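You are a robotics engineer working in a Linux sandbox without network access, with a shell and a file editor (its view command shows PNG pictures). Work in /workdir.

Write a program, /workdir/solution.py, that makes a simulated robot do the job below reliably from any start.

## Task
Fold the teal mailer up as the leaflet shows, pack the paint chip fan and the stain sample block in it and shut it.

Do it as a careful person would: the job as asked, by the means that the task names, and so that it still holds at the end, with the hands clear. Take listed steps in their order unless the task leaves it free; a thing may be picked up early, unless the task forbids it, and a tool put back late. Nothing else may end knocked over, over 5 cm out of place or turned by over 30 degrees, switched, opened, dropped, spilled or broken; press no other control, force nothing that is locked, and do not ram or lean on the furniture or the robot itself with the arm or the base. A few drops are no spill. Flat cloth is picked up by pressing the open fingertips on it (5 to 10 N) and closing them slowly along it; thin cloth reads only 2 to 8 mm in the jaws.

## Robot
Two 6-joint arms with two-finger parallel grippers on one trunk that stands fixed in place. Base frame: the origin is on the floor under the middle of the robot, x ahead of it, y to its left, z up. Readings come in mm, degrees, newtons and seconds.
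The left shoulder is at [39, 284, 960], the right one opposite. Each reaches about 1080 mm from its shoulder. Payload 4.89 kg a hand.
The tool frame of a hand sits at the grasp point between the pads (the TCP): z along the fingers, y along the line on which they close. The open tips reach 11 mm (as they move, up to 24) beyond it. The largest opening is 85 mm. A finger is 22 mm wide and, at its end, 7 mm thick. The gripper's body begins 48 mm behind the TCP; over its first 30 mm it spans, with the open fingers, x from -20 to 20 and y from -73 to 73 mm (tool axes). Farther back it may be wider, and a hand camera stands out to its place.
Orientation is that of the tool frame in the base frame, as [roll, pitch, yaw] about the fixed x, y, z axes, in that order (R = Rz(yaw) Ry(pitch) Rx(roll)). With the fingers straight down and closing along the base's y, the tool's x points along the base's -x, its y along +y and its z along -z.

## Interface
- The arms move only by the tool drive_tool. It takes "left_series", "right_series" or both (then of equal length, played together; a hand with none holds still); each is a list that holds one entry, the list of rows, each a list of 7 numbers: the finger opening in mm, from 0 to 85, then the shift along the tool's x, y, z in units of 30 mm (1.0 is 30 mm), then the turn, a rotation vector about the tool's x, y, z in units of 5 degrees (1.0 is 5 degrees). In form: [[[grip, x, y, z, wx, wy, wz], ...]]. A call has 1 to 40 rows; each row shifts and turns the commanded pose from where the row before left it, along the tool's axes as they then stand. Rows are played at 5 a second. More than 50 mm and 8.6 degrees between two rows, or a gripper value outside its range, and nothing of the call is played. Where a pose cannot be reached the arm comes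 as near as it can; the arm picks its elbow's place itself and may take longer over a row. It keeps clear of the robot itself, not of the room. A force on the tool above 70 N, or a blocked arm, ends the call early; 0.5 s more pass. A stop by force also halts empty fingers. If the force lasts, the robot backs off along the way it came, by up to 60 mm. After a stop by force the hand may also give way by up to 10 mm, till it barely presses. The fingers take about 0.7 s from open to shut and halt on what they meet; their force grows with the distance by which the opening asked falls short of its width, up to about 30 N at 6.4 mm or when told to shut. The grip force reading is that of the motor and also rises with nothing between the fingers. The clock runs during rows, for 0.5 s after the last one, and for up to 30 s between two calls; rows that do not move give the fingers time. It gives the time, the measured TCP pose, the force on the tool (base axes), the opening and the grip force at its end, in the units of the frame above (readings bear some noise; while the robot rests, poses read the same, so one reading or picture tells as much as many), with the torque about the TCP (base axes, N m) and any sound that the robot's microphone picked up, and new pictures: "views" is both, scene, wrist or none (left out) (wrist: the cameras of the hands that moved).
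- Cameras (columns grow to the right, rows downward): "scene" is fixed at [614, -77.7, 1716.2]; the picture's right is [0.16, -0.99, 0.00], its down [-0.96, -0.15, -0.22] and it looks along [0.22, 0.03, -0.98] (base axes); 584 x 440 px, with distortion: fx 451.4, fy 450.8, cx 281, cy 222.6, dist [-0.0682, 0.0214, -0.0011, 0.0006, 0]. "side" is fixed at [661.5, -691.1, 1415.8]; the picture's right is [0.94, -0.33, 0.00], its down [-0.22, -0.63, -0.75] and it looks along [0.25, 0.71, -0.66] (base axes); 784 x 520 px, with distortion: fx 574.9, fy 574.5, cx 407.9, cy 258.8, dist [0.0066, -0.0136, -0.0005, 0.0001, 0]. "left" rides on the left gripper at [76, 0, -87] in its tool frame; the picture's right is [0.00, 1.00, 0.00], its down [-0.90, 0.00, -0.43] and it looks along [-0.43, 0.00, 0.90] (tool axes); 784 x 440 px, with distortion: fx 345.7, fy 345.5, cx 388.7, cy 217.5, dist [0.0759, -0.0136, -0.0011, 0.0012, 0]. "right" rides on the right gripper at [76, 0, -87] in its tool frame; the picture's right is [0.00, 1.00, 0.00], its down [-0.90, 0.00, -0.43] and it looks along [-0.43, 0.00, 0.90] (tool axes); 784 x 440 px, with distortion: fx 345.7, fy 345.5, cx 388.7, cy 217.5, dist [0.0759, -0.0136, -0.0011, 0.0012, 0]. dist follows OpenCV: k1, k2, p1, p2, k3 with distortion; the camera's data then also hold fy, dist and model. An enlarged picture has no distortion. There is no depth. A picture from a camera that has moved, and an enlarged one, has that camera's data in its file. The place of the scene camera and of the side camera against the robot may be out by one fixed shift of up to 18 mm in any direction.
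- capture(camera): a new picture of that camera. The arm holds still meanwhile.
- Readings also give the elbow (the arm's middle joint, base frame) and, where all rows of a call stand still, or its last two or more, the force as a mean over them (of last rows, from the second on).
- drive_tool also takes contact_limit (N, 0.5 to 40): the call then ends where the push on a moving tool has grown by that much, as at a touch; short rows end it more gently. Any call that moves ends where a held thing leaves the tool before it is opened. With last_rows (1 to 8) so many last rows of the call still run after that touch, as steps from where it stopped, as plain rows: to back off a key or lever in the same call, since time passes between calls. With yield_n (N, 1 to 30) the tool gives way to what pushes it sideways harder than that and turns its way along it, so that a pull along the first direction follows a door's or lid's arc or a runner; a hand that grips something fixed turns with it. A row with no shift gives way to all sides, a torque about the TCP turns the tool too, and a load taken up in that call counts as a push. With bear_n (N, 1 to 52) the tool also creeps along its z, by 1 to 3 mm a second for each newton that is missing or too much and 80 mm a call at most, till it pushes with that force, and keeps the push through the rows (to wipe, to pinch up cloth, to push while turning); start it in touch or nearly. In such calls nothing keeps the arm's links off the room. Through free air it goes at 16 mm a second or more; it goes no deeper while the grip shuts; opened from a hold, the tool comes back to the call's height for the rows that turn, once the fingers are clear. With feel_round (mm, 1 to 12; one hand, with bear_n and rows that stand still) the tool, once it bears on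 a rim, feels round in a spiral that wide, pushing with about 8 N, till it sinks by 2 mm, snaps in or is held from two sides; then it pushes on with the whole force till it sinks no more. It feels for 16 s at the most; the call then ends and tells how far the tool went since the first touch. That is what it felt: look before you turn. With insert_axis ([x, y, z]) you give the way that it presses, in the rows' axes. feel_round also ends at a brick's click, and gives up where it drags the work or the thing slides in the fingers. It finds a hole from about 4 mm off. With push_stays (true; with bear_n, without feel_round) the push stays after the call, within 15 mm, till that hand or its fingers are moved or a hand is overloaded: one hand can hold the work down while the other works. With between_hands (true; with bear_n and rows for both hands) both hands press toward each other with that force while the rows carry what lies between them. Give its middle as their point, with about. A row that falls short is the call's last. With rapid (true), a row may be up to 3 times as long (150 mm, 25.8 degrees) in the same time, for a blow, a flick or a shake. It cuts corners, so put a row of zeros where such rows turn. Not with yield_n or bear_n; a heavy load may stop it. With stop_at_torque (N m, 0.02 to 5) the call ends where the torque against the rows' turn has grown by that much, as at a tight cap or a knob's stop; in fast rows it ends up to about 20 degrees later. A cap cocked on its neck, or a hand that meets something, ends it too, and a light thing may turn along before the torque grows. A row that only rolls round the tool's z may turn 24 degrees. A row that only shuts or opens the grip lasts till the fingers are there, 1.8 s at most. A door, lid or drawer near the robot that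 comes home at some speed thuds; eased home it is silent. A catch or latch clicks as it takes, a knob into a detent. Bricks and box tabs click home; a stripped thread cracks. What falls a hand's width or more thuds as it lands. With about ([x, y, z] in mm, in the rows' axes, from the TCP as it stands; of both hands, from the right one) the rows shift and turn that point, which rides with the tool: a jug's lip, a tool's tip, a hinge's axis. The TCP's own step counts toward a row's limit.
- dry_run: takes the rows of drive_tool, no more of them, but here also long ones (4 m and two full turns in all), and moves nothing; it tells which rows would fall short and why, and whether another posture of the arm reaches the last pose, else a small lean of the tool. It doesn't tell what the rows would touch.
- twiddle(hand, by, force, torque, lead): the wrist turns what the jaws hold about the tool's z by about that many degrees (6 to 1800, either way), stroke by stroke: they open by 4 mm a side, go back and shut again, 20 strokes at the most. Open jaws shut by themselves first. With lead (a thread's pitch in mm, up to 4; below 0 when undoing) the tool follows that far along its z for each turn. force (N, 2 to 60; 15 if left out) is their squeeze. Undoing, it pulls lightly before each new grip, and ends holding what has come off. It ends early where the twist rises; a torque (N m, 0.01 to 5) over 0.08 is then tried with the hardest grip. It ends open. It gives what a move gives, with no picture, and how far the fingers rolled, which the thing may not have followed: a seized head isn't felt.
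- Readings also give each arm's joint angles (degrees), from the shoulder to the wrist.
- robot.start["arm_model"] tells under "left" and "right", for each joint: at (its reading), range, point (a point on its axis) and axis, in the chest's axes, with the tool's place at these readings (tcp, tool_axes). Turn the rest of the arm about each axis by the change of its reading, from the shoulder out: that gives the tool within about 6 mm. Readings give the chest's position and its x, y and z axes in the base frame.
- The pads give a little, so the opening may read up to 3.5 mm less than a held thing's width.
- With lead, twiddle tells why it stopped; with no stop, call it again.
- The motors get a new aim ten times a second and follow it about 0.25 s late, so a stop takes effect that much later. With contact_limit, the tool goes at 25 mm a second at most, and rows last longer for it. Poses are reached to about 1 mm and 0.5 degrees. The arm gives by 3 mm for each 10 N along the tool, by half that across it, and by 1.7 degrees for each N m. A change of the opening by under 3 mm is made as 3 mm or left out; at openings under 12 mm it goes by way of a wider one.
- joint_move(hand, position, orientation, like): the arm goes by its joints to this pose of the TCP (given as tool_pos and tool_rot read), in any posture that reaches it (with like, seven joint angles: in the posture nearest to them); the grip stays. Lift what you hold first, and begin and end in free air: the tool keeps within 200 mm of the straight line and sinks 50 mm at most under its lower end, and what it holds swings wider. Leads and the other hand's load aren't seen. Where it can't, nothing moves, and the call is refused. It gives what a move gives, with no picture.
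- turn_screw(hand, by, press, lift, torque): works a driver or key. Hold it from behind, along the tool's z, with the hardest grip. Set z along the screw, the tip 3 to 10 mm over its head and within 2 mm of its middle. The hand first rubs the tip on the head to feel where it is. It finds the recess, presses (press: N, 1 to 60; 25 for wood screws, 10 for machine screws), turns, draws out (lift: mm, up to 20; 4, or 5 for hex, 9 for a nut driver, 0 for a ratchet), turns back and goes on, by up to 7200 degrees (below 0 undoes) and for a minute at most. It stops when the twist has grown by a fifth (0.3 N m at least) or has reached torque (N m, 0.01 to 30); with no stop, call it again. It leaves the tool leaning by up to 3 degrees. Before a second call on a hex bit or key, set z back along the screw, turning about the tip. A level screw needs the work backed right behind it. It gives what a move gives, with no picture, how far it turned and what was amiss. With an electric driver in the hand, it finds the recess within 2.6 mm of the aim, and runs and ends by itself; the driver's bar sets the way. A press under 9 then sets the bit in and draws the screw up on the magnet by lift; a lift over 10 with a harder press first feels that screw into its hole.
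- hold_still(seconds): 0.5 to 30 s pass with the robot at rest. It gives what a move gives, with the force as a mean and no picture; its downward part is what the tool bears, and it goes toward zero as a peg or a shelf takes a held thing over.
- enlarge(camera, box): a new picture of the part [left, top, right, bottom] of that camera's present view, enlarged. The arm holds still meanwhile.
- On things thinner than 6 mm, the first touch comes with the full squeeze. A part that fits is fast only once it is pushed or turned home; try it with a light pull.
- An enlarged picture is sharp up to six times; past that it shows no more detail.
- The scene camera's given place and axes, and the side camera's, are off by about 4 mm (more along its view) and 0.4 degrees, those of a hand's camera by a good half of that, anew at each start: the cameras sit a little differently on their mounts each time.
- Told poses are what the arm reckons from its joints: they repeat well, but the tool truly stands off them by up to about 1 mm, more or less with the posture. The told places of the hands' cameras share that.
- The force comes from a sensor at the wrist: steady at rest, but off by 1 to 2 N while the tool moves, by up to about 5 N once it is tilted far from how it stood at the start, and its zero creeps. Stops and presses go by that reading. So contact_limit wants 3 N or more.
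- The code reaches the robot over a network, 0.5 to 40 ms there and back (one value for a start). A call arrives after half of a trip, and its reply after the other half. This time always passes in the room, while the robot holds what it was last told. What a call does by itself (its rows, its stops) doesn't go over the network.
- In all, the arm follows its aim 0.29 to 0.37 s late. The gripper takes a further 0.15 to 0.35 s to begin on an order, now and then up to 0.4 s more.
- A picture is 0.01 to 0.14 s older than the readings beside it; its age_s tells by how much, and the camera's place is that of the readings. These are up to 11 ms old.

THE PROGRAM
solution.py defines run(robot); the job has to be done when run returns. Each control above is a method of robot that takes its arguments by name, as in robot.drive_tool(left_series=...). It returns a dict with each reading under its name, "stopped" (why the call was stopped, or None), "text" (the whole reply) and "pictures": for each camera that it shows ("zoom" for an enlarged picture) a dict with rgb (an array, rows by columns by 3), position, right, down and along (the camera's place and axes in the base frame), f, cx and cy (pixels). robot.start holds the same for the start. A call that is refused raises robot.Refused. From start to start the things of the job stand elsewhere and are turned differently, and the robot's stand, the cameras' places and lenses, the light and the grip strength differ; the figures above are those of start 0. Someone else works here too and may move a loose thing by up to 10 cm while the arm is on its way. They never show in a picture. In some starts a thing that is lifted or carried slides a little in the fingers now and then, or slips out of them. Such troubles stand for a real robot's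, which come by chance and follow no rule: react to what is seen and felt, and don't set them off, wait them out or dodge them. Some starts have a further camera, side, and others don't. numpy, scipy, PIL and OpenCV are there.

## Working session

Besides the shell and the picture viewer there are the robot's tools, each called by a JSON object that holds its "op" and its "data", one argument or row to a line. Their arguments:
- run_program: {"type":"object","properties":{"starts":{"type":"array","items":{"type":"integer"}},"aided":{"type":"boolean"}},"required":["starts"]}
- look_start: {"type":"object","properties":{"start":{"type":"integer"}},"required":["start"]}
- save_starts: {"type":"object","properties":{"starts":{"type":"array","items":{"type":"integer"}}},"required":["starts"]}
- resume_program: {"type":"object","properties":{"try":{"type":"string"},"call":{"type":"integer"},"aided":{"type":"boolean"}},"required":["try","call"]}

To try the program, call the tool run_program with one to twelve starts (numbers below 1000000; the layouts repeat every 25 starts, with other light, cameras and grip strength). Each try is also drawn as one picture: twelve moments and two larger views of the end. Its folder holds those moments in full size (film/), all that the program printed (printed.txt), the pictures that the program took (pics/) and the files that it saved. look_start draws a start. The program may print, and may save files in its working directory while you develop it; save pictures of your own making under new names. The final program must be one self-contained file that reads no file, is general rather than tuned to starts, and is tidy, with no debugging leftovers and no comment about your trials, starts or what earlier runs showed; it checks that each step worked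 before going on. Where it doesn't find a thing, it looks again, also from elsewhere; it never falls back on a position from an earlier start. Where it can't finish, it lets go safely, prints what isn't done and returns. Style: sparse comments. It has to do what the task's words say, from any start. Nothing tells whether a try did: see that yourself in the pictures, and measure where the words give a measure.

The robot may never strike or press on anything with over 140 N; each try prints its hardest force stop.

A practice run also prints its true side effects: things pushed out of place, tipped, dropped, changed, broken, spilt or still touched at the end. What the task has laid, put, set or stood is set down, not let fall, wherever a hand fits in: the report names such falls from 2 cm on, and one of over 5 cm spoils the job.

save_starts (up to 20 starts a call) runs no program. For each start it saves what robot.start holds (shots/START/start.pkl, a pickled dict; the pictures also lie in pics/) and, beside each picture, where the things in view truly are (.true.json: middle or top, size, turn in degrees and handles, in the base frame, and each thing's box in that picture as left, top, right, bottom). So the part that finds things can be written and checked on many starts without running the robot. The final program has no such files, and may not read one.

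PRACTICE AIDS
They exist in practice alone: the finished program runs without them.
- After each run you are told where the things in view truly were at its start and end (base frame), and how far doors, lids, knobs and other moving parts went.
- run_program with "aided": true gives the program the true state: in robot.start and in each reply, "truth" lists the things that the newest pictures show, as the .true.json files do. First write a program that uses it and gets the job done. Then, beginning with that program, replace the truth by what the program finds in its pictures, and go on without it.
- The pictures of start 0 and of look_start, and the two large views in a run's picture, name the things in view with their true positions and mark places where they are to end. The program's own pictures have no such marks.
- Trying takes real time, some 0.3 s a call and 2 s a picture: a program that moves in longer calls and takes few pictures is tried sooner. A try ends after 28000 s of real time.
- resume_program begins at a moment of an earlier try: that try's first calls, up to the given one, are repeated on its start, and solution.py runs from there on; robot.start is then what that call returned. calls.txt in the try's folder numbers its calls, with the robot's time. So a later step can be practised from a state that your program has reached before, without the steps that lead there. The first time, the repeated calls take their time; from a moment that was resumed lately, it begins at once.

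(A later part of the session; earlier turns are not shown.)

```bash
cd /workdir; cat dev/core.py dev/poses.py
```

```text
from collections import namedtuple

import cv2
import numpy as np
from scipy.spatial.transform import Rotation

X, Y, Z = np.eye(3)
HAND = {1: "right", -1: "left"}
CARD = 2.8
Pose = namedtuple("Pose", "p R w")


class Trouble(Exception):
    pass


def unit(v):
    v = np.asarray(v, float)
    return v / np.linalg.norm(v)


def rot(axis, degrees):
    return Rotation.from_rotvec(unit(axis) * np.radians(degrees)).as_matrix()


def span(a, b, step):
    return np.linspace(a, b, int(np.ceil(abs(b - a) / step)) + 1)


# ---------------------------------------------------------------- the mailer
# Mailer frame: x to its right, y towards the lid, z up from the bench; mm.

def make_panels():
    """name: (parent, point on the crease, axis of the fold, outline on the flat blank)"""
    def both(half):
        return half + [(-x, y) for x, y in half[::-1]]

    panels = {
        "base": (None, None, None, both([(93.4, -51.4), (93.4, 51.4)])),
        "front": ("base", (0, -51.4), -X, both([(90, -114.2), (90, -51.4)])),
        "back": ("base", (0, 51.4), X, both([(90, 51.4), (90, 114.2)])),
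        "lid": ("back", (0, 114.2), X, both([(82, 114.2), (82, 213.7)])),
        "tuck": ("lid", (0, 213.7), X,
                 both([(77, 213.7), (77, 248), (75.3, 256.4), (70.6, 263.6), (63.4, 268.3), (55, 270)])),
    }
    ear = [(90, 54.5), (133.5, 54.5), (137, 58), (137, 96), (112, 110.5), (90, 112)]
    sides = {
        "front_ear": ("front", 90, [(x, -y) for x, y in ear]),
        "back_ear": ("back", 90, ear),
        "wing": ("lid", 82, [(82, 117), (92, 118.5), (105, 125), (120, 138.5), (135.5, 159), (135.5, 188), (82, 207)]),
        "outer": ("base", 93.4, [(93.4, -52.7), (156.3, -52.7), (156.3, 52.7), (93.4, 52.7)]),
        "top": ("outer", 156.3, [(156.3, -48.7), (163, -48.7), (163, 48.7), (156.3, 48.7)]),
        "inner": ("top", 163, [(163, -48.5), (223.6, -45.7), (223.6, 45.7), (163, 48.5)]),
    }
    for s in (1, -1):
        for name, (parent, x, outline) in sides.items():
            parent = (parent, s) if parent in sides else parent
            panels[name, s] = (parent, (s * x, 0), -s * Y, [(s * x, y) for x, y in outline])
    return {k: (*v[:3], np.array(v[3], float)) for k, v in panels.items()}


PANELS = make_panels()


def panel_frames(angles):
    """Rotation and shift that carry each panel from the flat blank to its folded place."""
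    frames = {}
    for name, (parent, point, axis, _) in PANELS.items():
        if parent is None:
            frames[name] = np.eye(3), np.zeros(3)
            continue
        R, t = frames[parent]
        turn = cv2.Rodrigues(axis * np.radians(angles.get(name, 0.0)))[0]
        hinge = np.array([*point, CARD / 2])
        frames[name] = R @ turn, t + R @ (hinge - turn @ hinge)
    return frames


def inside(outline, points):
    edge = np.roll(outline, -1, 0) - outline
    d = points[:, None, :2] - outline
    side = edge[:, 0] * d[..., 1] - edge[:, 1] * d[..., 0]
    return (side >= 0).all(1) | (side <= 0).all(1)


# ---------------------------------------------------------------- hand poses

def reach(width):
    """How far the fingertips stand beyond the TCP at this opening."""
    return 24.1 + 0.97 * (np.sqrt(57.15 ** 2 - (width / 2 - 5.6) ** 2) - 56.88)


def aim(wrist, camera=-Y):
    """Tool axes with the wrist in the one direction from the tips and the camera towards the other."""
    z = -unit(wrist)
    x = unit(camera - z * (z @ camera))
    return np.stack([x, np.cross(z, x), z], 1)


def lean(right=0.0, back=0.0):
    return unit([np.tan(np.radians(right)), np.tan(np.radians(back)), 1])


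def tips_at(point, R, width=0.0):
    return Pose(np.asarray(point, float) - R[:, 2] * reach(width), R, width)


def finger_points(width):
    """Points on the edges of both fingers, in tool axes from the middle between the tips."""
    pad = [(x, y, -z) for x in (-11, 11) for y in (0, 6.5) for z in range(0, 38, 2)]
    back = [(x, 12.5, -z) for x in (-7, 7) for z in range(7, 42, 2)]
    end = [(x, y, 0) for x in range(-11, 12, 2) for y in (0, 3, 6.5)]
    one = np.array(pad + back + end) + [0, width / 2, 0]
    return np.vstack([one, one * [1, -1, 1]])


def standing(x, y, z, R, width=0.0):
    """Fingers whose lowest point is at height z."""
    return tips_at([x, y, z - (finger_points(width) @ R[2]).min()], R, width)


def against(panel, at, angles, R, gap=0.0):
    """Shut fingers touching the outer face of a panel near the place `at` of the flat blank."""
    F, t = panel_frames(angles)[panel]
    points = finger_points(0) @ R.T @ F + [*at, 0]
    depth = points[inside(PANELS[panel][3], points), 2].max()
    return tips_at(F @ [*at, -depth - gap] + t, R)


def astride(panel, at, angles, wrist, camera, width):
    """Jaws on both faces of a panel; the directions are those of the flat blank."""
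    F, t = panel_frames(angles)[panel]
    return Pose(F @ ([*at, CARD / 2] + unit(wrist) * reach(CARD)) + t, F @ aim(wrist, camera), width)


def shifted(pose, by, width=None):
    return Pose(pose.p + np.asarray(by, float), pose.R, pose.w if width is None else width)


def drawn_back(pose, by, width=None):
    return shifted(pose, -pose.R[:, 2] * by, width)


class Place:
    """A level frame on the bench."""

    def __init__(self, origin, yaw):
        self.origin, self.yaw, self.R = np.array(origin, float), float(yaw), rot(Z, yaw)

    def point(self, p):
        return self.origin + np.asarray(p, float) @ self.R.T

    def local(self, p):
        return (np.asarray(p, float) - self.origin) @ self.R

    def pose(self, pose):
        return Pose(self.point(pose.p), self.R @ pose.R, pose.w)


# ---------------------------------------------------------------- the arms

class Arms:
    def __init__(self, robot):
        self.robot, self.reply = robot, robot.start
        self.goal = {s: self.measured(s) for s in HAND}

    def read(self, s, name):
        return np.array(self.reply[f"{HAND[s]}_{name}"], float)

    def measured(self, s):
        R = Rotation.from_euler("xyz", self.read(s, "tool_rot"), degrees=True).as_matrix()
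        return Pose(self.read(s, "tool_pos"), R, float(np.clip(self.read(s, "width"), 0, 85)))

    def force(self, s):
        return self.read(s, "mean force" if f"{HAND[s]}_mean force" in self.reply else "ft_force")

    def rows(self, paths, step, turn):
        rows, poses = {s: [] for s in paths}, {s: [self.goal[s]] for s in paths}
        for i in range(max(map(len, paths.values()))):
            legs = {}
            for s, path in paths.items():
                a, b = poses[s][-1], path[min(i, len(path) - 1)]
                legs[s] = a, b, Rotation.from_matrix(a.R.T @ b.R).as_rotvec(degrees=True)
            n = max(int(max(np.linalg.norm(b.p - a.p) / step, np.linalg.norm(v) / turn) - 1e-6) + 1
                    for a, b, v in legs.values())
            for s, (a, b, v) in legs.items():
                shift, dR = (b.p - a.p) / n, Rotation.from_rotvec(v / n, degrees=True).as_matrix()
                for k in range(1, n + 1):
                    last = poses[s][-1]
                    width = b.w if abs(b.w - a.w) < 1e-6 or k == n else a.w + (b.w - a.w) * k / n
                    rows[s].append([float(x) for x in (width, *(last.R.T @ shift / 30), *(v / n / 5))])
                    poses[s].append(Pose(last.p + shift, last.R @ dR, width))
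        return rows, poses

    def move(self, paths, step=40.0, turn=8.0, **options):
        """Drive one or both hands through their poses; tells whether a touch ended the move."""
        rows, poses = self.rows(paths, step, turn)
        for first in range(0, len(next(iter(rows.values()))), 40):
            series = {f"{HAND[s]}_series": [rows[s][first:first + 40]] for s in paths}
            self.reply = self.robot.drive_tool(**series, **options)
            stopped = self.reply["stopped"]
            for s in paths:
                self.goal[s] = poses[s][:first + 41][-1]
                if stopped or "bear_n" in options:
                    self.goal[s] = self.measured(s)._replace(w=self.goal[s].w)
            if stopped and "as much as was asked" in stopped:
                return True
            if stopped:
                raise Trouble(stopped)
        return False

    def sync(self, *hands):
        """In free air the commanded pose is the measured one."""
        for s in hands:
            self.goal[s] = self.measured(s)._replace(w=self.goal[s].w)

    def settle(self, s, rows=2, **options):
        return self.move({s: [self.goal[s]] * rows}, **options)


# ---------------------------------------------------------------- grips and pushes, in the mailer frame

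def in_corner(corner, R, gap):
    """Shut fingers on the bench in the nook between an ear and a side wall."""
    points = finger_points(0) @ R.T
    floor = points[:, 2].min()
    low = points[points[:, 2] < floor + 2.3, :2] * corner
    x, y = (np.array([137, 52.7]) + gap - low.min(0)) * corner
    return tips_at([x, y, -floor], R)


def on_ear(wall, m, fold, width, bend=None):
    """Jaws on the ear of a long wall, the hand raised clear of the bench at both ends of the fold."""
    ear, out = (wall + "_ear", m), 1 if wall == "back" else -1
    bend = np.interp(fold, [0, 60, 100, 150], [32, 8, 0, -30]) if bend is None else bend
    return astride(ear, (m * 99, out * 92), {wall: fold, ear: bend}, rot(Z, 28 * m * out) @ X * m, -out * Y, width)


def on_front(x, fold, camera, width):
    return astride("front", (x, -84), {"front": fold}, -Y, camera, width)


def on_back_end(s, fold, width):
    return astride("back", (s * 76, 77), {"back": fold}, rot(Z, 30 * s) @ X * s, Y, width)


def at_ear(wall, s, fold, bend, gap=0.0):
    out = 1 if wall == "back" else -1
    back = np.interp(bend, [0, 30, 80], [6, 0, -12]) if out > 0 else np.interp(bend, [0, 90], [-12, -4])
    R = aim(lean(s * (52 if out > 0 else 38), back))
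    return against((wall + "_ear", s), (s * 121, out * 68), {wall: fold, (wall + "_ear", s): bend}, R, gap)


def side_angles(s, total):
    return {("outer", s): min(total, 90), ("top", s): np.clip(total - 90, 0, 90), ("inner", s): max(total - 180, 0)}


def under_side(s, fold, gap=0.0):
    """A shut finger on the outside of the outer wall, from below the overhang until it stands."""
    tilt = np.radians(np.interp(fold, [0, 45, 90], [63, 66, 50]))
    swing = np.interp(fold, [20, 80], [1, 0])
    R = aim(Z * np.cos(tilt) + rot(Z, -s * 70 * swing) @ X * s * np.sin(tilt), -Y - Z * swing)
    return against(("outer", s), (s * 141, -14 - 22 * swing), side_angles(s, fold), R, gap)


def over_side(s, total):
    R = aim(lean(s * np.interp(total, [90, 180, 210], [50, 25, 15]), 0))
    return against(("inner", s), (s * 200, -14), side_angles(s, total), R)


def round_side(s, total, slack=0.0):
    """Jaws round the rolled side wall: one finger backs the outer wall, the other turns the inner one down."""
    F, t = panel_frames(side_angles(s, total))["inner", s]
    inner = F @ [s * 196, -12, 0] + t
    outer = np.array([s * 94.8, -12, 31])
    across = unit(outer - inner)
    return tips_at((inner + outer) / 2, aim(np.cross(across, Y) * s), np.linalg.norm(outer - inner) + slack)
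```

```bash
cd /workdir; cat dev/job.py dev/aided.py dev/mk.sh; cat dev/check.py
```

```text
# ---------------------------------------------------------------- the job

class Job:
    def __init__(self, robot):
        self.robot, self.arms = robot, Arms(robot)
        self.bench, self.edge, self.box = 722.0, None, None

    def go(self, paths, **options):
        """Move along poses given in the mailer's frame."""
        return self.arms.move({s: [self.box.pose(p) for p in path] for s, path in paths.items()}, **options)

    def grip(self, s, width):
        self.arms.move({s: [self.arms.goal[s]._replace(w=width)]})
        self.arms.settle(s)
        return self.arms.measured(s).w

    def rise(self, *hands, height=170):
        goals = self.arms.goal
        self.arms.move({s: [shifted(goals[s], Z * max(self.bench + height - goals[s].p[2], 1))] for s in hands})

    def park(self, *hands):
        self.arms.move({s: [Pose(np.array([self.edge - 20, -400 * s, self.bench + 230]), aim(Z, -X), self.arms.goal[s].w)]
                        for s in hands})
        self.arms.sync(*hands)

    def touch_down(self, s, depth):
        """Sink until the fingers touch; gives how far they went."""
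        start = self.arms.goal[s]
        self.arms.settle(s)
        if not self.arms.move({s: [shifted(start, -Z * depth)]}, step=2, contact_limit=4):
            raise Trouble("found nothing under the fingers")
        return start.p[2] - self.arms.goal[s].p[2]

    def hold_down(self, s, pose, force=28, over=110):
        self.go({s: [shifted(pose, Z * over), shifted(pose, Z * 9)]})
        self.touch_down(s, 17)
        held = self.arms.goal[s]
        towards = unit([60 - held.p[0], -420 * s - held.p[1], 0])
        self.arms.settle(s, 8, bear_n=force, push_stays=True,
                         insert_axis=[float(x) for x in held.R.T @ unit(0.15 * towards - Z)])

    def lay_sideways(self):
        """Cage the blank between two fingertips and slide it until one side overhangs the bench's edge."""
        box = self.box
        yaw = 180 * round(box.yaw / 180)
        m = self.near = -1 if yaw % 360 == 0 else 1
        way = 1 if yaw >= box.yaw else -1
        camera = -Y * np.sign(rot(Z, (box.yaw + yaw) / 2)[0, 1] or 1)
        pulled = Place([min(box.origin[0], self.edge + 130), *box.origin[1:]], box.yaw)
        last = Place([self.edge + 76, 0, self.bench], yaw)

        def finger(s, place, gap, height):
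            corner = np.array([-m * way * s, m * s])
            to_arm = np.array([60, -420 * s, self.bench]) - place.point([*(corner * [146, 62]), 0])
            tilt = np.radians(np.clip((np.linalg.norm(to_arm) - 895) / 4, 0, 25))
            R = aim(Z + unit(to_arm) @ place.R * np.tan(tilt), camera)
            return shifted(place.pose(in_corner(corner, R, gap)), Z * height)

        self.arms.move({s: [finger(s, box, 10, 110), finger(s, box, 10, 8)] for s in HAND})
        floor = {s: 8 - self.touch_down(s, 16) for s in HAND if self.arms.goal[s].p[0] > self.edge + 18}
        level = {s: floor.get(s, min(floor.values())) - 0.8 for s in HAND}
        self.arms.move({s: [finger(s, box, 10, level[s]), finger(s, box, 1.2, level[s])] for s in HAND}, step=4)
        places = [pulled] + [Place(pulled.origin + f * (last.origin - pulled.origin), box.yaw + f * (yaw - box.yaw))
                             for f in np.linspace(0, 1, 13)]
        self.arms.move({s: [finger(s, place, 1.2, level[s]) for place in places] for s in HAND}, step=14, turn=5)
        self.arms.move({s: [finger(s, last, 1.2, level[s]), finger(s, last, 8, 2), finger(s, last, 8, 120)] for s in HAND})
        self.box = last

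    def pinch(self, s):
        width = self.grip(s, 0)
        self.log(f"pinch {width}")

    def fold_wall(self, wall, s, slide_back):
        m, out = self.near, 1 if wall == "back" else -1
        self.go({s: [shifted(on_ear(wall, m, 0, 70, 55), [m * 80, out * 40, 90]),
                     shifted(on_ear(wall, m, 0, 70, 42), [m * 50, out * 25, 10])]})
        self.arms.sync(s)
        self.go({s: [shifted(on_ear(wall, m, 0, 70), 3 * Z)]}, step=12)
        self.log("entry")
        self.pinch(s)
        inward = -m * 26 * X
        self.go({s: [shifted(on_ear(wall, m, 0, 0), 12 * Z), shifted(on_ear(wall, m, 0, 0), 12 * Z + inward)]}, step=8)
        self.log("in")
        def at(fold, slid=1.0):
            return shifted(on_ear(wall, m, fold, 0), slid * inward + Z * np.interp(fold, [0, 25, 130, 150], [12, 1, 1, -1]))
        for a, b in ((0, 30), (30, 90), (90, 130), (130, 140), (140, 147), (147, 154)):
            self.go({s: [at(f) for f in span(a, b, 7)]}, step=8, turn=5)
            self.log(f"{wall} {b}")
        slid = 0 if slide_back else 1
        self.go({s: [at(140), at(132), shifted(at(132, slid), 2 * Z)] + [shifted(at(f, slid), 2 * Z) for f in span(132, 86, 8)]}, step=8, turn=5)
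        self.log("eased")
        self.grip(s, 30)
        self.go({s: [drawn_back(shifted(at(86, slid), 2 * Z, 30), 70)]}, step=20)
        self.park(s)

    def take_front(self, s, x, fold):
        camera = X * np.sign(x)
        self.go({s: [shifted(on_front(x, fold, camera, 45), Z * 150), drawn_back(on_front(x, fold, camera, 45), 45)]})
        self.arms.sync(s)
        self.go({s: [on_front(x, fold, camera, 45)]}, step=15)
        self.pinch(s)

    def carry(self, s, pose, target):
        start = self.box
        turn = (target.yaw - start.yaw + 180) % 360 - 180
        places = [Place(start.origin + f * (target.origin - start.origin), start.yaw + f * turn) for f in np.linspace(0, 1, 13)]
        self.arms.move({s: [place.pose(pose) for place in places]}, step=15, turn=6)
        self.box = target

    def take_back(self, s, fold):
        entry = on_back_end(s, fold, 45)
        self.go({s: [shifted(drawn_back(entry, 90), Z * 60), drawn_back(entry, 75)]})
        self.arms.sync(s)
        self.go({s: [entry]}, step=15)
        self.pinch(s)
        self.go({s: [on_back_end(s, 90, 0)]}, step=5, turn=4)

    def fold_ear(self, wall, s, fold):
        start = at_ear(wall, s, fold, -25, 6)
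        self.go({s: [shifted(drawn_back(start, 60), Z * 40), drawn_back(start, 30)]})
        self.arms.sync(s)
        for a, b in ((-25, 30), (30, 90), (90, 140)):
            self.go({s: [at_ear(wall, s, np.interp(e, [0, 20], [fold, 90]), e) for e in span(a, b, 10)]}, step=7)
            self.log(f"{wall} ear {b}")
        last = at_ear(wall, s, 90, 110)
        self.go({s: [last, shifted(drawn_back(at_ear(wall, s, 90, 70), 60), Z * 30)]}, step=12)
        self.log("rest")

    def raise_side(self, s):
        start = under_side(s, -6, 3)
        self.go({-s: [on_back_end(-s, 74, 0)]}, step=5, turn=4)
        self.go({s: [shifted(drawn_back(start, 70), Z * 70), drawn_back(start, 50)]})
        self.arms.sync(s)
        for a, b in ((-6, 15), (15, 30), (30, 60), (60, 92)):
            self.go({s: [under_side(s, t) for t in span(a, b, 6)]}, step=9, turn=5)
            self.log(f"side {b}")
        self.go({-s: [on_back_end(-s, 90, 0)]}, step=5, turn=4)
        self.log("upright")
        for a, b in ((90, 100), (100, 140), (140, 180), (180, 200), (200, 220)):
            self.go({s: [over_side(s, t) for t in span(a, b, 6)]}, step=9, turn=5)
            self.log(f"side {b}")


from PIL import Image
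np.set_printoptions(suppress=True,precision=1,linewidth=200)
SH={'front wall':'F','back wall':'B','lid':'L','tuck flap':'T','left lid wing':'lW','right lid wing':'rW','left front ear':'lFE','right front ear':'rFE','left back ear':'lBE','right back ear':'rBE','left outer wall':'lO','right outer wall':'rO','left wall top':'lT','right wall top':'rT','left inner wall':'lI','right inner wall':'rI'}
class Spy:
    def __init__(s,robot): s.r=robot; s.start=robot.start; s.Refused=robot.Refused; s.n=0; s.T={}; s.take(robot.start); s.cams=dict(robot.start.get('pictures') or {}); s.clock=0
    def take(s,r):
        if r.get('truth'): s.T={t['name']:t for t in r['truth']}
        s.clock=r.get('clock',getattr(s,'clock',0))
    def __getattr__(s,k):
        f=getattr(s.r,k)
        def g(**kw):
            r=f(**kw); s.n+=1; s.take(r); s.cams.update(r.get('pictures') or {})
            if 'heard' in r['text'] or 'sound' in r['text'].lower(): print('  SOUND',[l for l in r['text'].split('\n') if 'heard' in l or 'sound' in l.lower()])
            return r
        return g
class Dev(Job):
    def __init__(s,robot,edge):
        super().__init__(Spy(robot)); s.edge=edge; s.bench=721.8; s.watch=''
        for h in HAND:
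            if s.arms.goal[h].w<5: s.arms.goal[h]=s.arms.goal[h]._replace(w=0.0)
        if 'teal mailer' not in s.robot.T: s.robot.capture(camera='scene')
        s.look()
    def look(s):
        T=s.robot.T; m=T['teal mailer']; yaw=m['yaw']; est=[]
        for n,d in(('left outer wall',90),('right outer wall',-90),('front wall',0),('back wall',180)):
            t=T.get('teal mailer '+n)
            if t: est.append((np.degrees(np.arctan2(t['axis'][1],t['axis'][0]))-yaw+45)%90-45)
        s.box=Place([*m['centre'][:2],s.bench],yaw+(np.mean(est) if est else 0))
    def log(s,tag=''):
        o=f'[{s.robot.n} t{s.robot.clock:.0f}] {tag}'
        for h in HAND:
            P=s.arms.measured(h)
            if P.p[2]<s.bench+220 or abs(P.p[1])<390: o+=f'|{HAND[h][0]} e{(P.p-s.arms.goal[h].p)@s.box.R} F{s.arms.force(h)@s.box.R}'
        m=s.robot.T.get('teal mailer')
        if m: o+=f'|box {s.box.local(m["centre"]).round().astype(int)} {(m["yaw"]-s.box.yaw+180)%360-180:.0f} t{m["tilt"]} '+' '.join(f'{SH[n[12:]]}={t["now"]:.0f}' for n,t in sorted(s.robot.T.items()) if 'now' in t and (abs(t['now'])>3.5 or SH[n[12:]][-1] in s.watch))
        print(o)
    def snap(s,name,cam='scene',P=(0,0,50),rad=170):
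        c=s.robot.capture(camera=cam)['pictures'][cam]; d=s.box.point(P)-c['position']; z=d@c['along']; x=d@c['right']/z*c['f']+c['cx']; y=d@c['down']/z*c['f']+c['cy']; r=rad/z*c['f']
        H,W=c['rgb'].shape[:2]
        q=s.robot.enlarge(camera=cam,box=[int(max(0,x-r*W/H)),int(max(0,y-r)),int(min(W,x+r*W/H)),int(min(H,y+r))])
        Image.fromarray(q['pictures']['zoom']['rgb']).save(name+'.png')
def run(robot):
    j=Dev(robot,EDGE)
    try: script(j)
    except Trouble as e: print('TROUBLE',str(e)[:300]); j.log()
#!/bin/bash
# usage: mk.sh EDGE 'script body'
cd /workdir; cat dev/core.py dev/poses.py dev/job.py dev/aided.py > solution.py
printf 'EDGE=%s\ndef script(j):\n' "$1" >> solution.py; echo "$2" | sed 's/^/    /' >> solution.py; python3 -m py_compile solution.py
"""Offline clearance checker: exec'd after the program's code; replaces Arms.move."""
import pickle
from PIL import Image, ImageDraw
AM=pickle.load(open('/workdir/shots/13/start.pkl','rb'))['arm_model']
def obox(c,h,R=np.eye(3)): return (np.array(c,float),np.array(h,float),R)
def link(a,b,hx,ht):
    a=np.array([0,*a]);b=np.array([0,*b]);d=unit(b-a)
    return obox((a+b)/2,[hx,ht,np.linalg.norm(b-a)/2+ht*.7],np.stack([X,np.cross(d,X),d],1))
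def hand_boxes(w):
    t=reach(w);h=w/2;B=[]
    yd=np.interp(w,[0,40,85],[55.7,61,62]);zd=np.interp(w,[0,40,85],[-64.5,-74,-88])
    for s in(1,-1):
        B+=[('tip',obox([0,s*(h+3.25),t-18.75],[11,3.25,18.75])),('tip',obox([0,s*(h+9.5),t-24],[7,3,17.5])),
            ('knuckle',obox([0,s*(h+14),t-48],[13,13,6])),('knuckle',link((s*(h+24),t-51),(s*yd,zd),17,5.5)),('knuckle',link((s*(h+7.6),t-47),(s*13,-79),19,6))]
    B+=[('body',obox([0,0,-74],[17,34,25])),('body',obox([0,0,-150],[37,26,53])),('body',obox([0,0,-150],[26,37,53])),('backbox',obox([-43,0,-101],[12.5,16,21])),('cam',obox([80,0,-99],[15,15,15],rot(Y,-25))),('cam',obox([52,0,-113],[20,6,6],rot(Y,-25)))]
    return B
def sdf(b,P):
    q=abs((P-b[0])@b[2])-b[1]; return np.linalg.norm(np.maximum(q,0),axis=1)+np.minimum(q.max(1),0)
CO=np.array([(a,b,c) for a in(-1,1) for b in(-1,1) for c in(-1,1)])
GR=np.array([(a,b,c) for a in(-1,0,1) for b in(-1,0,1) for c in(-1,-.5,0,.5,1)])
def world_boxes(P): return [(n,(P.p+P.R@b[0],b[1],P.R@b[2])) for n,b in hand_boxes(P.w)]
def fk(s,q):
    m=AM[HAND[s]];R=np.eye(3);t=np.zeros(3);pts=[];ax=[]
    for i in(0,1,3,4,5,6):
        p=np.array(m['point'][i]);a=np.array(m['axis'][i]);pts.append(R@p+t);ax.append(R@a)
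        r=cv2.Rodrigues(unit(a)*np.radians(q[len(pts)-1]-m['at'][i]))[0];t=t+R@(p-r@p);R=R@r
    o=np.array([0,0,960.])
    return R@m['tcp']+t+o,R@np.array(m['tool_axes']).T,np.array(pts)+o,np.array(ax)
def ik(s,P,q):
    q=np.array(q,float)
    for it in range(40):
        p,R,pts,ax=fk(s,q);e=np.r_[P.p-p,200*Rotation.from_matrix(P.R@R.T).as_rotvec()]
        if np.linalg.norm(e)<.3:break
        J=np.vstack([np.cross(ax,p-pts).T,200*ax.T]);d=np.degrees(J.T@np.linalg.solve(J@J.T+25*np.eye(6),e));q+=d*min(1,15/abs(d).max())
    return q,np.linalg.norm(e),pts
def arm_spheres(pts,ax1):
    el,w1,w2,w3=pts[2],pts[3],pts[4],pts[5]
    return np.array([a+(b-a)*f for a,b in((el,w1),(w1,w2),(w2,w3)) for f in np.linspace(0,1,8)])
def samples(o):
    e=np.roll(o,-1,0);P=[a+(b-a)*f for a,b in zip(o,e) for f in np.arange(0,1,3/max(3,np.linalg.norm(b-a)))]
    g=np.mgrid[o[:,0].min():o[:,0].max():6,o[:,1].min():o[:,1].max():6].reshape(2,-1).T
    P=np.vstack([P,g[inside(o,g)]]);return np.c_[P,np.full(len(P),1.4)]
SAMP={k:samples(v[3]) for k,v in PANELS.items()}
def nm(k): return k if isinstance(k,str) else k[0]+'+-'[k[1]<0]
class Check:
    def __init__(s,place,edge): s.place=place;s.edge=edge;s.angles={};s.q={k:[AM[HAND[k]]['at'][i] for i in(0,1,3,4,5,6)] for k in HAND};s.shots=[];s.pre=(np.eye(3),np.zeros(3))
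    def one(s,poses,angles):
        out={};F=panel_frames(angles);pre=angles.get('pre',(np.eye(3),np.zeros(3)))
        pts={k:s.place.point((SAMP[k]@F[k][0].T+F[k][1])@pre[0].T+pre[1]) for k in PANELS};allp=np.vstack(list(pts.values()));own=sum([[k]*len(v) for k,v in pts.items()],[])
        WB={h:world_boxes(P) for h,P in poses.items()};S={}
        def put(k,v): out[k]=min(out.get(k,1e9),v)
        for h,P in poses.items():
            L=HAND[h][0].upper()
            s.q[h],e,jp=ik(h,P,s.q[h]);S[h]=arm_spheres(jp,None);q=s.q[h]
            for n,lim in dict(j6=175-abs(q[5]),j5=min(q[4]-12,168-q[4]),j4=min(q[3]+66,273-q[3]),j3=min(q[2]-15,164-q[2]),j2=112-q[1]).items(): put(f'{L} {n}',lim)
            if e>1: put(f'{L} reach',-e)
            put(f'{L} arm/table',min([p[2]-722-55 for p in S[h] if p[0]>s.edge-55]+[99]))
            for n,b in WB[h]:
                d=sdf(b,allp)-1.4
                for i in np.nonzero(d<8)[0]: put(f'{L} {n}/{nm(own[i])}',d[i])
                c=b[0]+(GR*b[1])@b[2].T;dx=s.edge-c[:,0];dz=c[:,2]-722
                put(f'{L} {n}/table',np.where((dx>0)&(dz>0),np.hypot(dx,dz),np.maximum(dx,dz)).min())
            allh=np.vstack([S[h]+55*X]+[b[0]+(CO*b[1])@b[2].T for n,b in WB[h]]);allh=allh[allh[:,2]<722+330]
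            if len(allh): put(f'{L} leaflet',(s.edge+390+0.35*np.minimum(allh[:,2]-722,266)-allh[:,0]).min())
        for a,b in((1,-1),(-1,1)):
            c=np.vstack([x[0]+(GR*x[1])@x[2].T for n,x in WB[a]])
            for n,x in WB[b]: put('hands',sdf(x,c).min());put('arms',sdf(x,S[a]).min()-50)
        put('arms',np.linalg.norm(S[1][:,None]-S[-1],axis=2).min()-100)
        return out,(F,pre,WB)
    def goto(s,h,P):
        a=Pose(np.array([s.edge-20,-300*h,900.]),aim(Z,-X),0);s.q[h]=ik(h,a,[AM[HAND[h]]['at'][i] for i in(0,1,3,4,5,6)])[0]
        r=Rotation.from_matrix(a.R.T@P.R).as_rotvec()
        for f in np.linspace(0,1,10): s.q[h]=ik(h,Pose(a.p+(P.p-a.p)*f,a.R@Rotation.from_rotvec(r*f).as_matrix(),0),s.q[h])[0]
    def loc(s,tag,seq,fresh=True):
        park={h:Pose(np.array([s.edge-20,-400*h,950.]),aim(Z,-X),0) for h in HAND}
        seq=[({**park,**{h:s.place.pose(P) for h,P in p.items()}},a) for p,a in seq]
        if fresh:
            for h,P in seq[0][0].items(): s.goto(h,P)
        s.run(tag,seq)
    def run(s,tag,seq):
        worst={}
        for i,(poses,angles) in enumerate(seq):
            o,sc=s.one(poses,angles)
            for k,v in o.items():
                if v<worst.get(k,(1e9,))[0]:worst[k]=(v,i)
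        lim=lambda k: 25 if k in('hands','arms') or 'leaflet' in k else 8 if ' j' in k else 4
        print(f'{tag}[{len(seq)}]:',', '.join(f'{k} {v:.0f}@{i}' for k,(v,i) in worst.items() if v<lim(k)))
        s.shots.append((tag,sc,s.place))
    def draw(s,which=None,views=((60,25),(5,10))):
        shots=[x for i,x in enumerate(s.shots) if which is None or i in which or x[0] in which];n=len(shots)*len(views);cols=min(n,4)
        im=Image.new('RGB',(400*cols,330*((n+cols-1)//cols)),'white');k=0
        for tag,(F,pre,WB),place in shots:
            polys=[((np.c_[v[3],np.full(len(v[3]),1.4)]@F[key][0].T+F[key][1])@pre[0].T+pre[1],(40,160,160)) for key,v in PANELS.items()]
            for h in WB:
                for nme,b in WB[h]:
                    c=place.local(b[0]+(CO*b[1])@b[2].T)
                    polys+=[(c[list(f)],(200,90,90) if h>0 else(110,110,210)) for f in((0,1,3,2),(4,5,7,6),(0,1,5,4),(2,3,7,6),(0,2,6,4),(1,3,7,5))]
            for az,el in views:
                V=rot(X,el)@rot(Z,-az);t=Image.new('RGBA',(400,330),'white');d=ImageDraw.Draw(t)
                for P,col in sorted(polys,key=lambda x:-(x[0]@V.T)[:,1].mean()):
                    Q=P@V.T;d.polygon([(200+.8*x,265-.8*z) for x,y,z in Q],fill=col,outline='black')
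                d.text((3,3),tag,fill='black');im.paste(t,(400*(k%cols),330*(k//cols)));k+=1
        im.save('/workdir/dev/v.png')
```

```bash
cd /workdir; ls pics start0/pics runs runs/018_start23 runs/018_start23/film; cat runs/018_start23/printed.txt | tail -20; cat shots/0/pics/*scene.true.json | head -c 3500
```

```text
pics:

runs:
003_start4
004_start11
005_start13
006_start13
007_start13
008_start13
009_start13
010_start13
011_start11
012_start11
013_start13
014_start23
015_start23
016_start23
017_start23
018_start23

runs/018_start23:
a.png
b.png
calls.txt
film
film.png
pics
printed.txt
solution.py

runs/018_start23/film:
00_142s.png
01_151s.png
02_151s.png
03_160s.png
04_160s.png
05_169s.png
06_169s.png
07_170s.png
08_170s.png
09_175s.png
10_175s.png
11_175s.png

start0/pics:
000_left.json
000_left.png
000_right.json
000_right.png
000_scene.json
000_scene.png
000_side.json
000_side.png
[3 t151] side 15|r e[ 0.5 -0.3 -0.1] F[ 2.4 -1.6  0.3]|l e[-0.  -0.4  0.1] F[-0.2  0.4 -2.2]|box [0 0 7] 0 t6 B=80 rBE=67 rFE=66
[4 t153] side 30|r e[ 0.7 -0.3 -0.4] F[ 1.7 -2.2 -0.1]|l e[-0.1 -0.2  0.2] F[-0.1  0.7 -1.9]|box [ 0  2 15] 0 t15 B=89 rBE=67 rFE=66
[5 t156] side 60|r e[ 2.9 -1.3 -0.2] F[ 5.9 -7.4 -4.9]|l e[-2.8  2.3  3.3] F[-5.3  3.9  4. ]|box [ 1 10 28] 3 t18 B=90 rBE=68 rFE=66 rO=8
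[6 t159] side 92|r e[ 1.6 -1.9 -0.2] F[ 3.6 -8.2 -4.9]|l e[-3.3  3.3  4.1] F[-4.7  7.5  6.6]|box [ 5 24 36] 10 t25 B=97 F=78 lBE=-13 rBE=67 rFE=66 rO=-12
[7 t160] upright|r e[ 1.4 -2.4 -1.4] F[ 3.3 -8.8 -2.7]|l e[-3.6  4.   6.2] F[-4.8 10.2 12.4]|box [ 6 23 32] 12 t15 B=100 F=78 lBE=-16 rBE=67 rFE=66 rO=-22
[8 t163] side 100|r e[ 0.5 -0.2  0.4] F[-0.4 -2.4 -3.2]|l e[-0.3  0.1  1.3] F[-0.6 -0.7  1.5]|box [ 2  1 10] 0 t4 B=90 lFE=-4 rBE=64 rFE=66 rO=-8
[9 t165] side 140|r e[ 0.5 -0.5  0.5] F[ 0.2 -1.8 -1.9]|l e[-0.2  0.1  1.3] F[-0.5 -0.4  0.9]|box [ 2  1 10] 0 t4 B=90 F=82 lFE=-4 rBE=64 rFE=66 rO=-8
[10 t167] side 180|r e[ 0.5 -0.1 -0.2] F[-0.  -2.  -1.4]|l e[-0.2  0.1  1.3] F[-0.5 -0.5  1.5]|box [ 2  1 10] 0 t4 B=90 F=82 lFE=-4 rBE=64 rFE=66 rO=-8
[11 t169] side 200|r e[ 0.3 -0.3 -0.3] F[-0.4 -1.3 -0.8]|l e[-0.2  0.1  1.2] F[ 0.1 -0.4  1. ]|box [ 2  1 10] 0 t4 B=90 F=82 lFE=-4 rBE=64 rFE=66 rO=-8
[12 t170] side 220|r e[0.6 0.2 0.4] F[-0.7 -1.  -0.9]|l e[-0.2  0.1  1.2] F[-0.1 -0.2  1.3]|box [ 2  1 10] 0 t4 B=90 F=82 lFE=-4 rBE=64 rFE=66 rO=-8
[15 t175] off|r e[ 0.7 -0.8 -0. ] F[-0.7 -2.7 -2.1]|l e[-0.1  0.2  1.2] F[-0.5 -0.4  1. ]|box [ 2  1 10] 0 t4 B=90 F=82 lFE=-4 rBE=64 rFE=66
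{"time_s": 0.0, "things": [{"name": "teal mailer", "centre": [762.0, -62.0, 723.0], "size": [186.0, 103.0, 3.0], "yaw": -126.0, "tilt": 0, "foot_top_z": [722.0, 725.0], "box": [239, 208, 331, 299]}, {"name": "paint chip fan", "centre": [820.0, 295.0, 731.0], "size": [125.0, 42.0, 18.0], "yaw": 5.0, "tilt": 0, "foot_top_z": [722.0, 739.0], "box": [120, 174, 148, 230]}, {"name": "teal mailer inside", "top": [765.0, -64.0, 725.0], "size": [142.0, 76.0], "yaw": -126.0}, {"name": "stain sample block", "centre": [888.0, -322.0, 731.0], "size": [110.0, 50.0, 18.0], "yaw": -148.0, "tilt": 0, "foot_top_z": [722.0, 740.0], "box": [387, 190, 429, 242]}, {"name": "teal mailer right inner wall", "centre": [649.0, -219.0, 723.0], "handles": [[635.0, -238.0, 723.0]], "moves": "turns", "axis": [-0.81, 0.58, 0.0], "pivot": [667.0, -194.0, 723.0], "now": -0.0, "shut_open": [90.0, 0.0], "box": [323, 289, 373, 341]}, {"name": "teal mailer right wall top", "centre": [668.0, -192.0, 723.0], "moves": "turns", "axis": [-0.81, 0.58, 0.0], "pivot": [671.0, -189.0, 723.0], "now": -0.0, "shut_open": [90.0, 0.0], "box": [321, 288, 353, 321]}, {"name": "teal mailer right outer wall", "centre": [689.0, -163.0, 723.0], "moves": "turns", "axis": [-0.81, 0.58, 0.0], "pivot": [707.0, -138.0, 723.0], "now": -0.0, "shut_open": [90.0, 0.0], "box": [298, 266, 353, 320]}, {"name": "teal mailer right front ear", "centre": [630.0, -106.0, 723.0], "handles": [[623.0, -122.0, 723.0]], "moves": "turns", "axis": [-0.81, 0.58, 0.0], "pivot": [641.0, -86.0, 723.0], "now": -0.0, "shut_open": [90.0, 0.0], "box": [278, 300, 311, 329]}, {"name": "teal mailer left front ear", "centre": [762.0, 77.0, 723.0], "handles": [[775.0, 88.0, 723.0]], "moves": "turns", "axis": [0.81, -0.58, 0.0], "pivot": [747.0, 60.0, 723.0], "now":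 -0.0, "shut_open": [90.0, 0.0], "box": [211, 228, 239, 259]}, {"name": "teal mailer right back ear", "centre": [762.0, -201.0, 723.0], "handles": [[749.0, -213.0, 723.0]], "moves": "turns", "axis": [-0.81, 0.58, 0.0], "pivot": [777.0, -184.0, 723.0], "now": 0.0, "shut_open": [90.0, 0.0], "box": [331, 246, 360, 278]}, {"name": "teal mailer front wall", "centre": [695.0, -14.0, 723.0], "moves": "turns", "axis": [0.58, 0.81, 0.0], "pivot": [720.0, -32.0, 723.0], "now": 0.0, "shut_open": [90.0, 0.0], "box": [220, 241, 298, 319]}, {"name": "teal mailer right lid wing", "centre": [834.0, -243.0, 723.0], "handles": [[828.0, -268.0, 723.0]], "moves": "turns", "axis": [-0.81, 0.58, 0.0], "pivot": [846.0, -224.0, 723.0], "now": 0.0, "shut_open": [90.0, 0.0], "box": [349, 215, 387, 248]}, {"name": "teal mailer left outer wall", "centre": [835.0, 39.0, 723.0], "moves": "turns", "axis": [0.81, -0.58, 0.0], "pivot": [817.0, 14.0, 723.0], "now": -0.0, "shut_open": [90.0, 0.0], "box": [219, 189, 271, 239]}, {"name": "teal mailer left wall top", "centre": [855.0, 68.0, 723.0], "moves": "turns", "axis": [0.81, -0.58, 0.0], "pivot": [853.0, 65.0, 723.0], "now": -0.0, "shut_open": [90.0, 0.0], "box": [219, 188, 251, 219]}, {"name": "teal mailer left inner wall", "centre": [875.0, 95.0, 723.0], "handles": [[889.0, 114.0, 723.0]], "moves": "turns", "axis": [0.81, -0.58, 0.0], "pivot": [857.0, 70.0, 723.0], "now": -0.0, "shut_open": [90.0, 0.0], "box": [202, 171, 250, 217]}, {"name": "teal mailer back wall", "centre": [829.0, -111.0, 723.0], "moves": "turns", "axis": [-0.58, -0.81, 0.0], "pivot": [804.0, -92.0, 723.0], "now": -0.0, "shut_open": [90.0, 0.0], "box": [273, 190, 350, 265]}]}
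```

View /workdir/start0/pics/000_side.png

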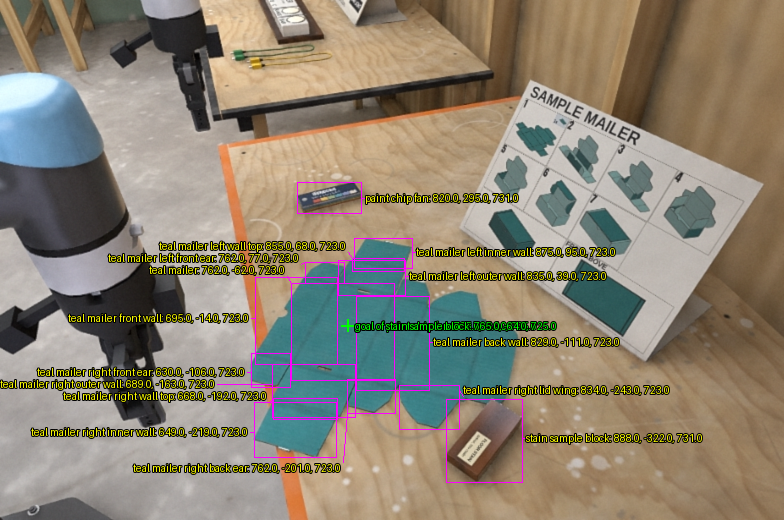

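```bash
cd /workdir; cut -c1-210 runs/016_start23/printed.txt; sed -n '/^def script/,$p' runs/016_start23/solution.py; cat dev/c3.py; sed -n '1,3p;60,70p' runs/016_start23/calls.txt | cut -c1-200
```

```text
[4 t99] pinch 2.8|r e[-0.3 -0.1 -0.1] F[-0.6  0.4 -0.2]|box [-1  1  2] 1 t0 B=74 F=82 lBE=-6 lFE=-3 rBE=-11 rFE=-10
[4 t99] front|r e[-0.3 -0.1 -0.1] F[-0.6  0.4 -0.2]|box [-1  1  2] 1 t0 B=74 F=82 lBE=-6 lFE=-3 rBE=-11 rFE=-10
[5 t105] carried|r e[-0.3 -0.6  0.3] F[ 0.4 -0.1  0.1]|box [ 0 -1  2] 0 t0 B=72 F=84 lBE=-6 lFE=-3 rBE=-11 rFE=-10
[9 t113] pinch 2.8|r e[-0.2 -0.3  0.2] F[0.2 0.1 0. ]|l e[-0.  -0.4 -0. ] F[-0.4  0.5 -2.3]|box [0 0 2] 0 t0 B=75 F=84 lFE=-3 rFE=-10
[10 t114] held|r e[-0.3 -0.4  0.2] F[-0.3  1.4  0.4]|l e[-0.  -0.1 -0.5] F[ 1.  -0.5 -0.8]|box [0 0 2] 0 t0 B=90 F=84 lFE=-3 rFE=-10
[13 t118] free|r e[ 0.2 -0.7  0.5] F[-0.2  0.1 -0.2]|l e[ 0.1  0.1 -0.4] F[ 0.1  1.2 -2.1]|box [0 0 2] 0 t0 B=90 F=82 lFE=-3 rFE=-10
[17 t125] front ear 30|r e[ 0.9 -0.4 -0.2] F[ 0.1 -4.4 -1.7]|l e[-0.2  0.5 -0.2] F[ 0.   2.1 -2.2]|box [1 4 2] 2 t0 B=90 lBE=-2 lFE=-3 rBE=-11 rFE=17
[18 t127] front ear 90|r e[ 1.3 -0.7  0.1] F[ 1.7 -3.1 -1.6]|l e[-0.3  0.3 -0.2] F[-1.9  1.3 -3. ]|box [0 2 2] 1 t0 B=90 lFE=-3 rBE=-11 rFE=87
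[19 t129] front ear 140|r e[1.  0.3 0.2] F[ 0.8 -1.5 -1.3]|l e[-0.3 -0.1 -0. ] F[ 0.   0.5 -2.4]|box [-1 -1  2] 0 t0 B=90 F=82 lFE=-3 rBE=-11 rFE=131
[20 t132] rest|r e[ 0.7  0.4 -0.2] F[-0.  -2.4 -2.1]|l e[-0.2  0.1 -0.2] F[-0.1  0.3 -1.5]|box [0 0 2] 0 t0 B=90 lFE=-3 rFE=66
[22 t137] back ear 30|r e[ 0.6 -0.2  0.7] F[-0.9 -0.1 -2.5]|l e[ 0.2 -0.4 -0.3] F[ 0.2 -1.3 -2. ]|box [-1 -3  2] -2 t0 B=90 lBE=2 lFE=-3 rBE=20 rFE=66
[23 t140] back ear 90|r e[ 0.5 -1.   0.6] F[ 0.6 -2.2 -2.9]|l e[-0.5  0.  -0.1] F[-1.6 -0.1 -1.3]|box [-1 -1  2] -1 t0 B=89 lFE=-3 rBE=87 rFE=66
[24 t142] back ear 140|r e[ 0.1 -0.9  0.3] F[ 1.  -3.  -2.5]|l e[-0.7  0.3  0.1] F[-2.4  0.6 -1.2]|box [0 0 2] 0 t0 B=89 lFE=-3 rBE=134 rFE=66
[25 t144] rest|r e[-0.3 -0.8  1.2] F[-0.6 -3.1 -2.6]|l e[-0.2  0.1 -0.3] F[-0.8  0.7 -2.2]|box [0 1 2] 0 t0 B=90 lFE=-3 rBE=67 rFE=66
[29 t152] side 30|r e[-0.4 -0.4  0.6] F[ 1.9 -2.9 -2.9]|l e[-0.2  0.6  0.9] F[-1.3  0.7  1.8]|box [1 1 3] 1 t2 B=88 lFE=-3 rFE=66 rI=13 rO=15 rT=16
[30 t155] side 60|r e[-1.1 -0.3  0.6] F[ 0.1 -2.7 -2.3]|l e[-0.   0.1 -0.4] F[-0.1  0.2 -1.6]|box [0 0 2] 0 t0 B=90 lFE=-3 rFE=66 rT=26
[31 t157] side 90|r e[-0.5 -0.7 -0.2] F[ 0.1 -2.7 -1.9]|l e[ 0.1  0.2 -0.3] F[ 0.3 -0.1 -1.6]|box [0 0 2] 0 t0 B=90 lFE=-3 rBE=67 rFE=66
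[32 t160] side 130|r e[-0.8  0.   0.3] F[-0.  -2.2 -1.8]|l e[-0.   0.2 -0.4] F[ 0.5 -0.  -2. ]|box [0 0 2] 0 t0 B=90 F=78 lFE=-3 rBE=67 rFE=66
[33 t162] side 180|r e[-0.8 -0.3  0.2] F[-0.7 -1.6 -1.6]|l e[-0.   0.2 -0.3] F[ 0.2  0.3 -1.9]|box [0 0 2] 0 t0 B=90 F=78 lFE=-3 rBE=67 rFE=66
[34 t164] side 210|r e[-0.1 -0.2  0.1] F[-0.8 -1.3 -1.2]|l e[ 0.1  0.2 -0.3] F[ 0.1 -0.  -1.8]|box [0 0 2] 0 t0 B=90 F=78 lFE=-3 rBE=67 rFE=66
def script(j):
    j.take_front(1,-30,82); j.log("front")
    j.carry(1,on_front(-30,84,-X,0),Place([j.edge+10,0,j.bench],-90)); j.log("carried"); j.look()
    j.take_back(-1,75); j.log("held"); j.grip(1,30); j.rise(1); j.log("free"); j.look(); j.snap("a")
    j.fold_ear("front",1,82); j.fold_ear("back",1,90); j.snap("b")
    j.raise_side(1); j.snap("c")
exec(open('/workdir/dev/core.py').read());exec(open('/workdir/dev/poses.py').read()); exec(open('/workdir/dev/check.py').read())
for edge,s in((570,1),(670,-1)):
    box=Place([edge+10,0,722],-90); C=Check(box,edge); A={'front':84,'back':90}
    H=on_back_end(-s,90,3)
    C.loc('hold',[({-s:drawn_back(on_back_end(-s,78,30),d),s:on_front(s*30,84,-X*s,3)},{**A,'back':78}) for d in(80,40,0)])
    for wall in('front','back'):
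        C.loc(wall,[({-s:H,s:at_ear(wall,s,90,e)},{**A,wall:90,(wall+'_ear',s):e}) for e in span(-25,140,8)])
        A[wall+'_ear',s]=80
    A['front_ear',s]=A['back_ear',s]=90
    C.loc('lift',[({-s:H,s:under_side(s,t)},{**A,**side_angles(s,t)}) for t in span(-8,90,6)])
    C.loc('over',[({-s:H,s:over_side(s,t)},{**A,**side_angles(s,t)}) for t in span(90,220,6)])
    C.loc('roll',[({-s:H,s:round_side(s,t)},{**A,**side_angles(s,t)}) for t in span(170,270,10)])
1 1.5 s drive_tool
2 6.3 s drive_tool
3 7.3 s drive_tool
60 128.9 s drive_tool
61 131.7 s drive_tool
62 133.5 s drive_tool
63 136.8 s drive_tool
64 139.8 s drive_tool
65 141.6 s drive_tool
66 144.4 s drive_tool
67 144.4 s capture
68 144.5 s enlarge
69 147.5 s drive_tool
70 151.8 s drive_tool
```

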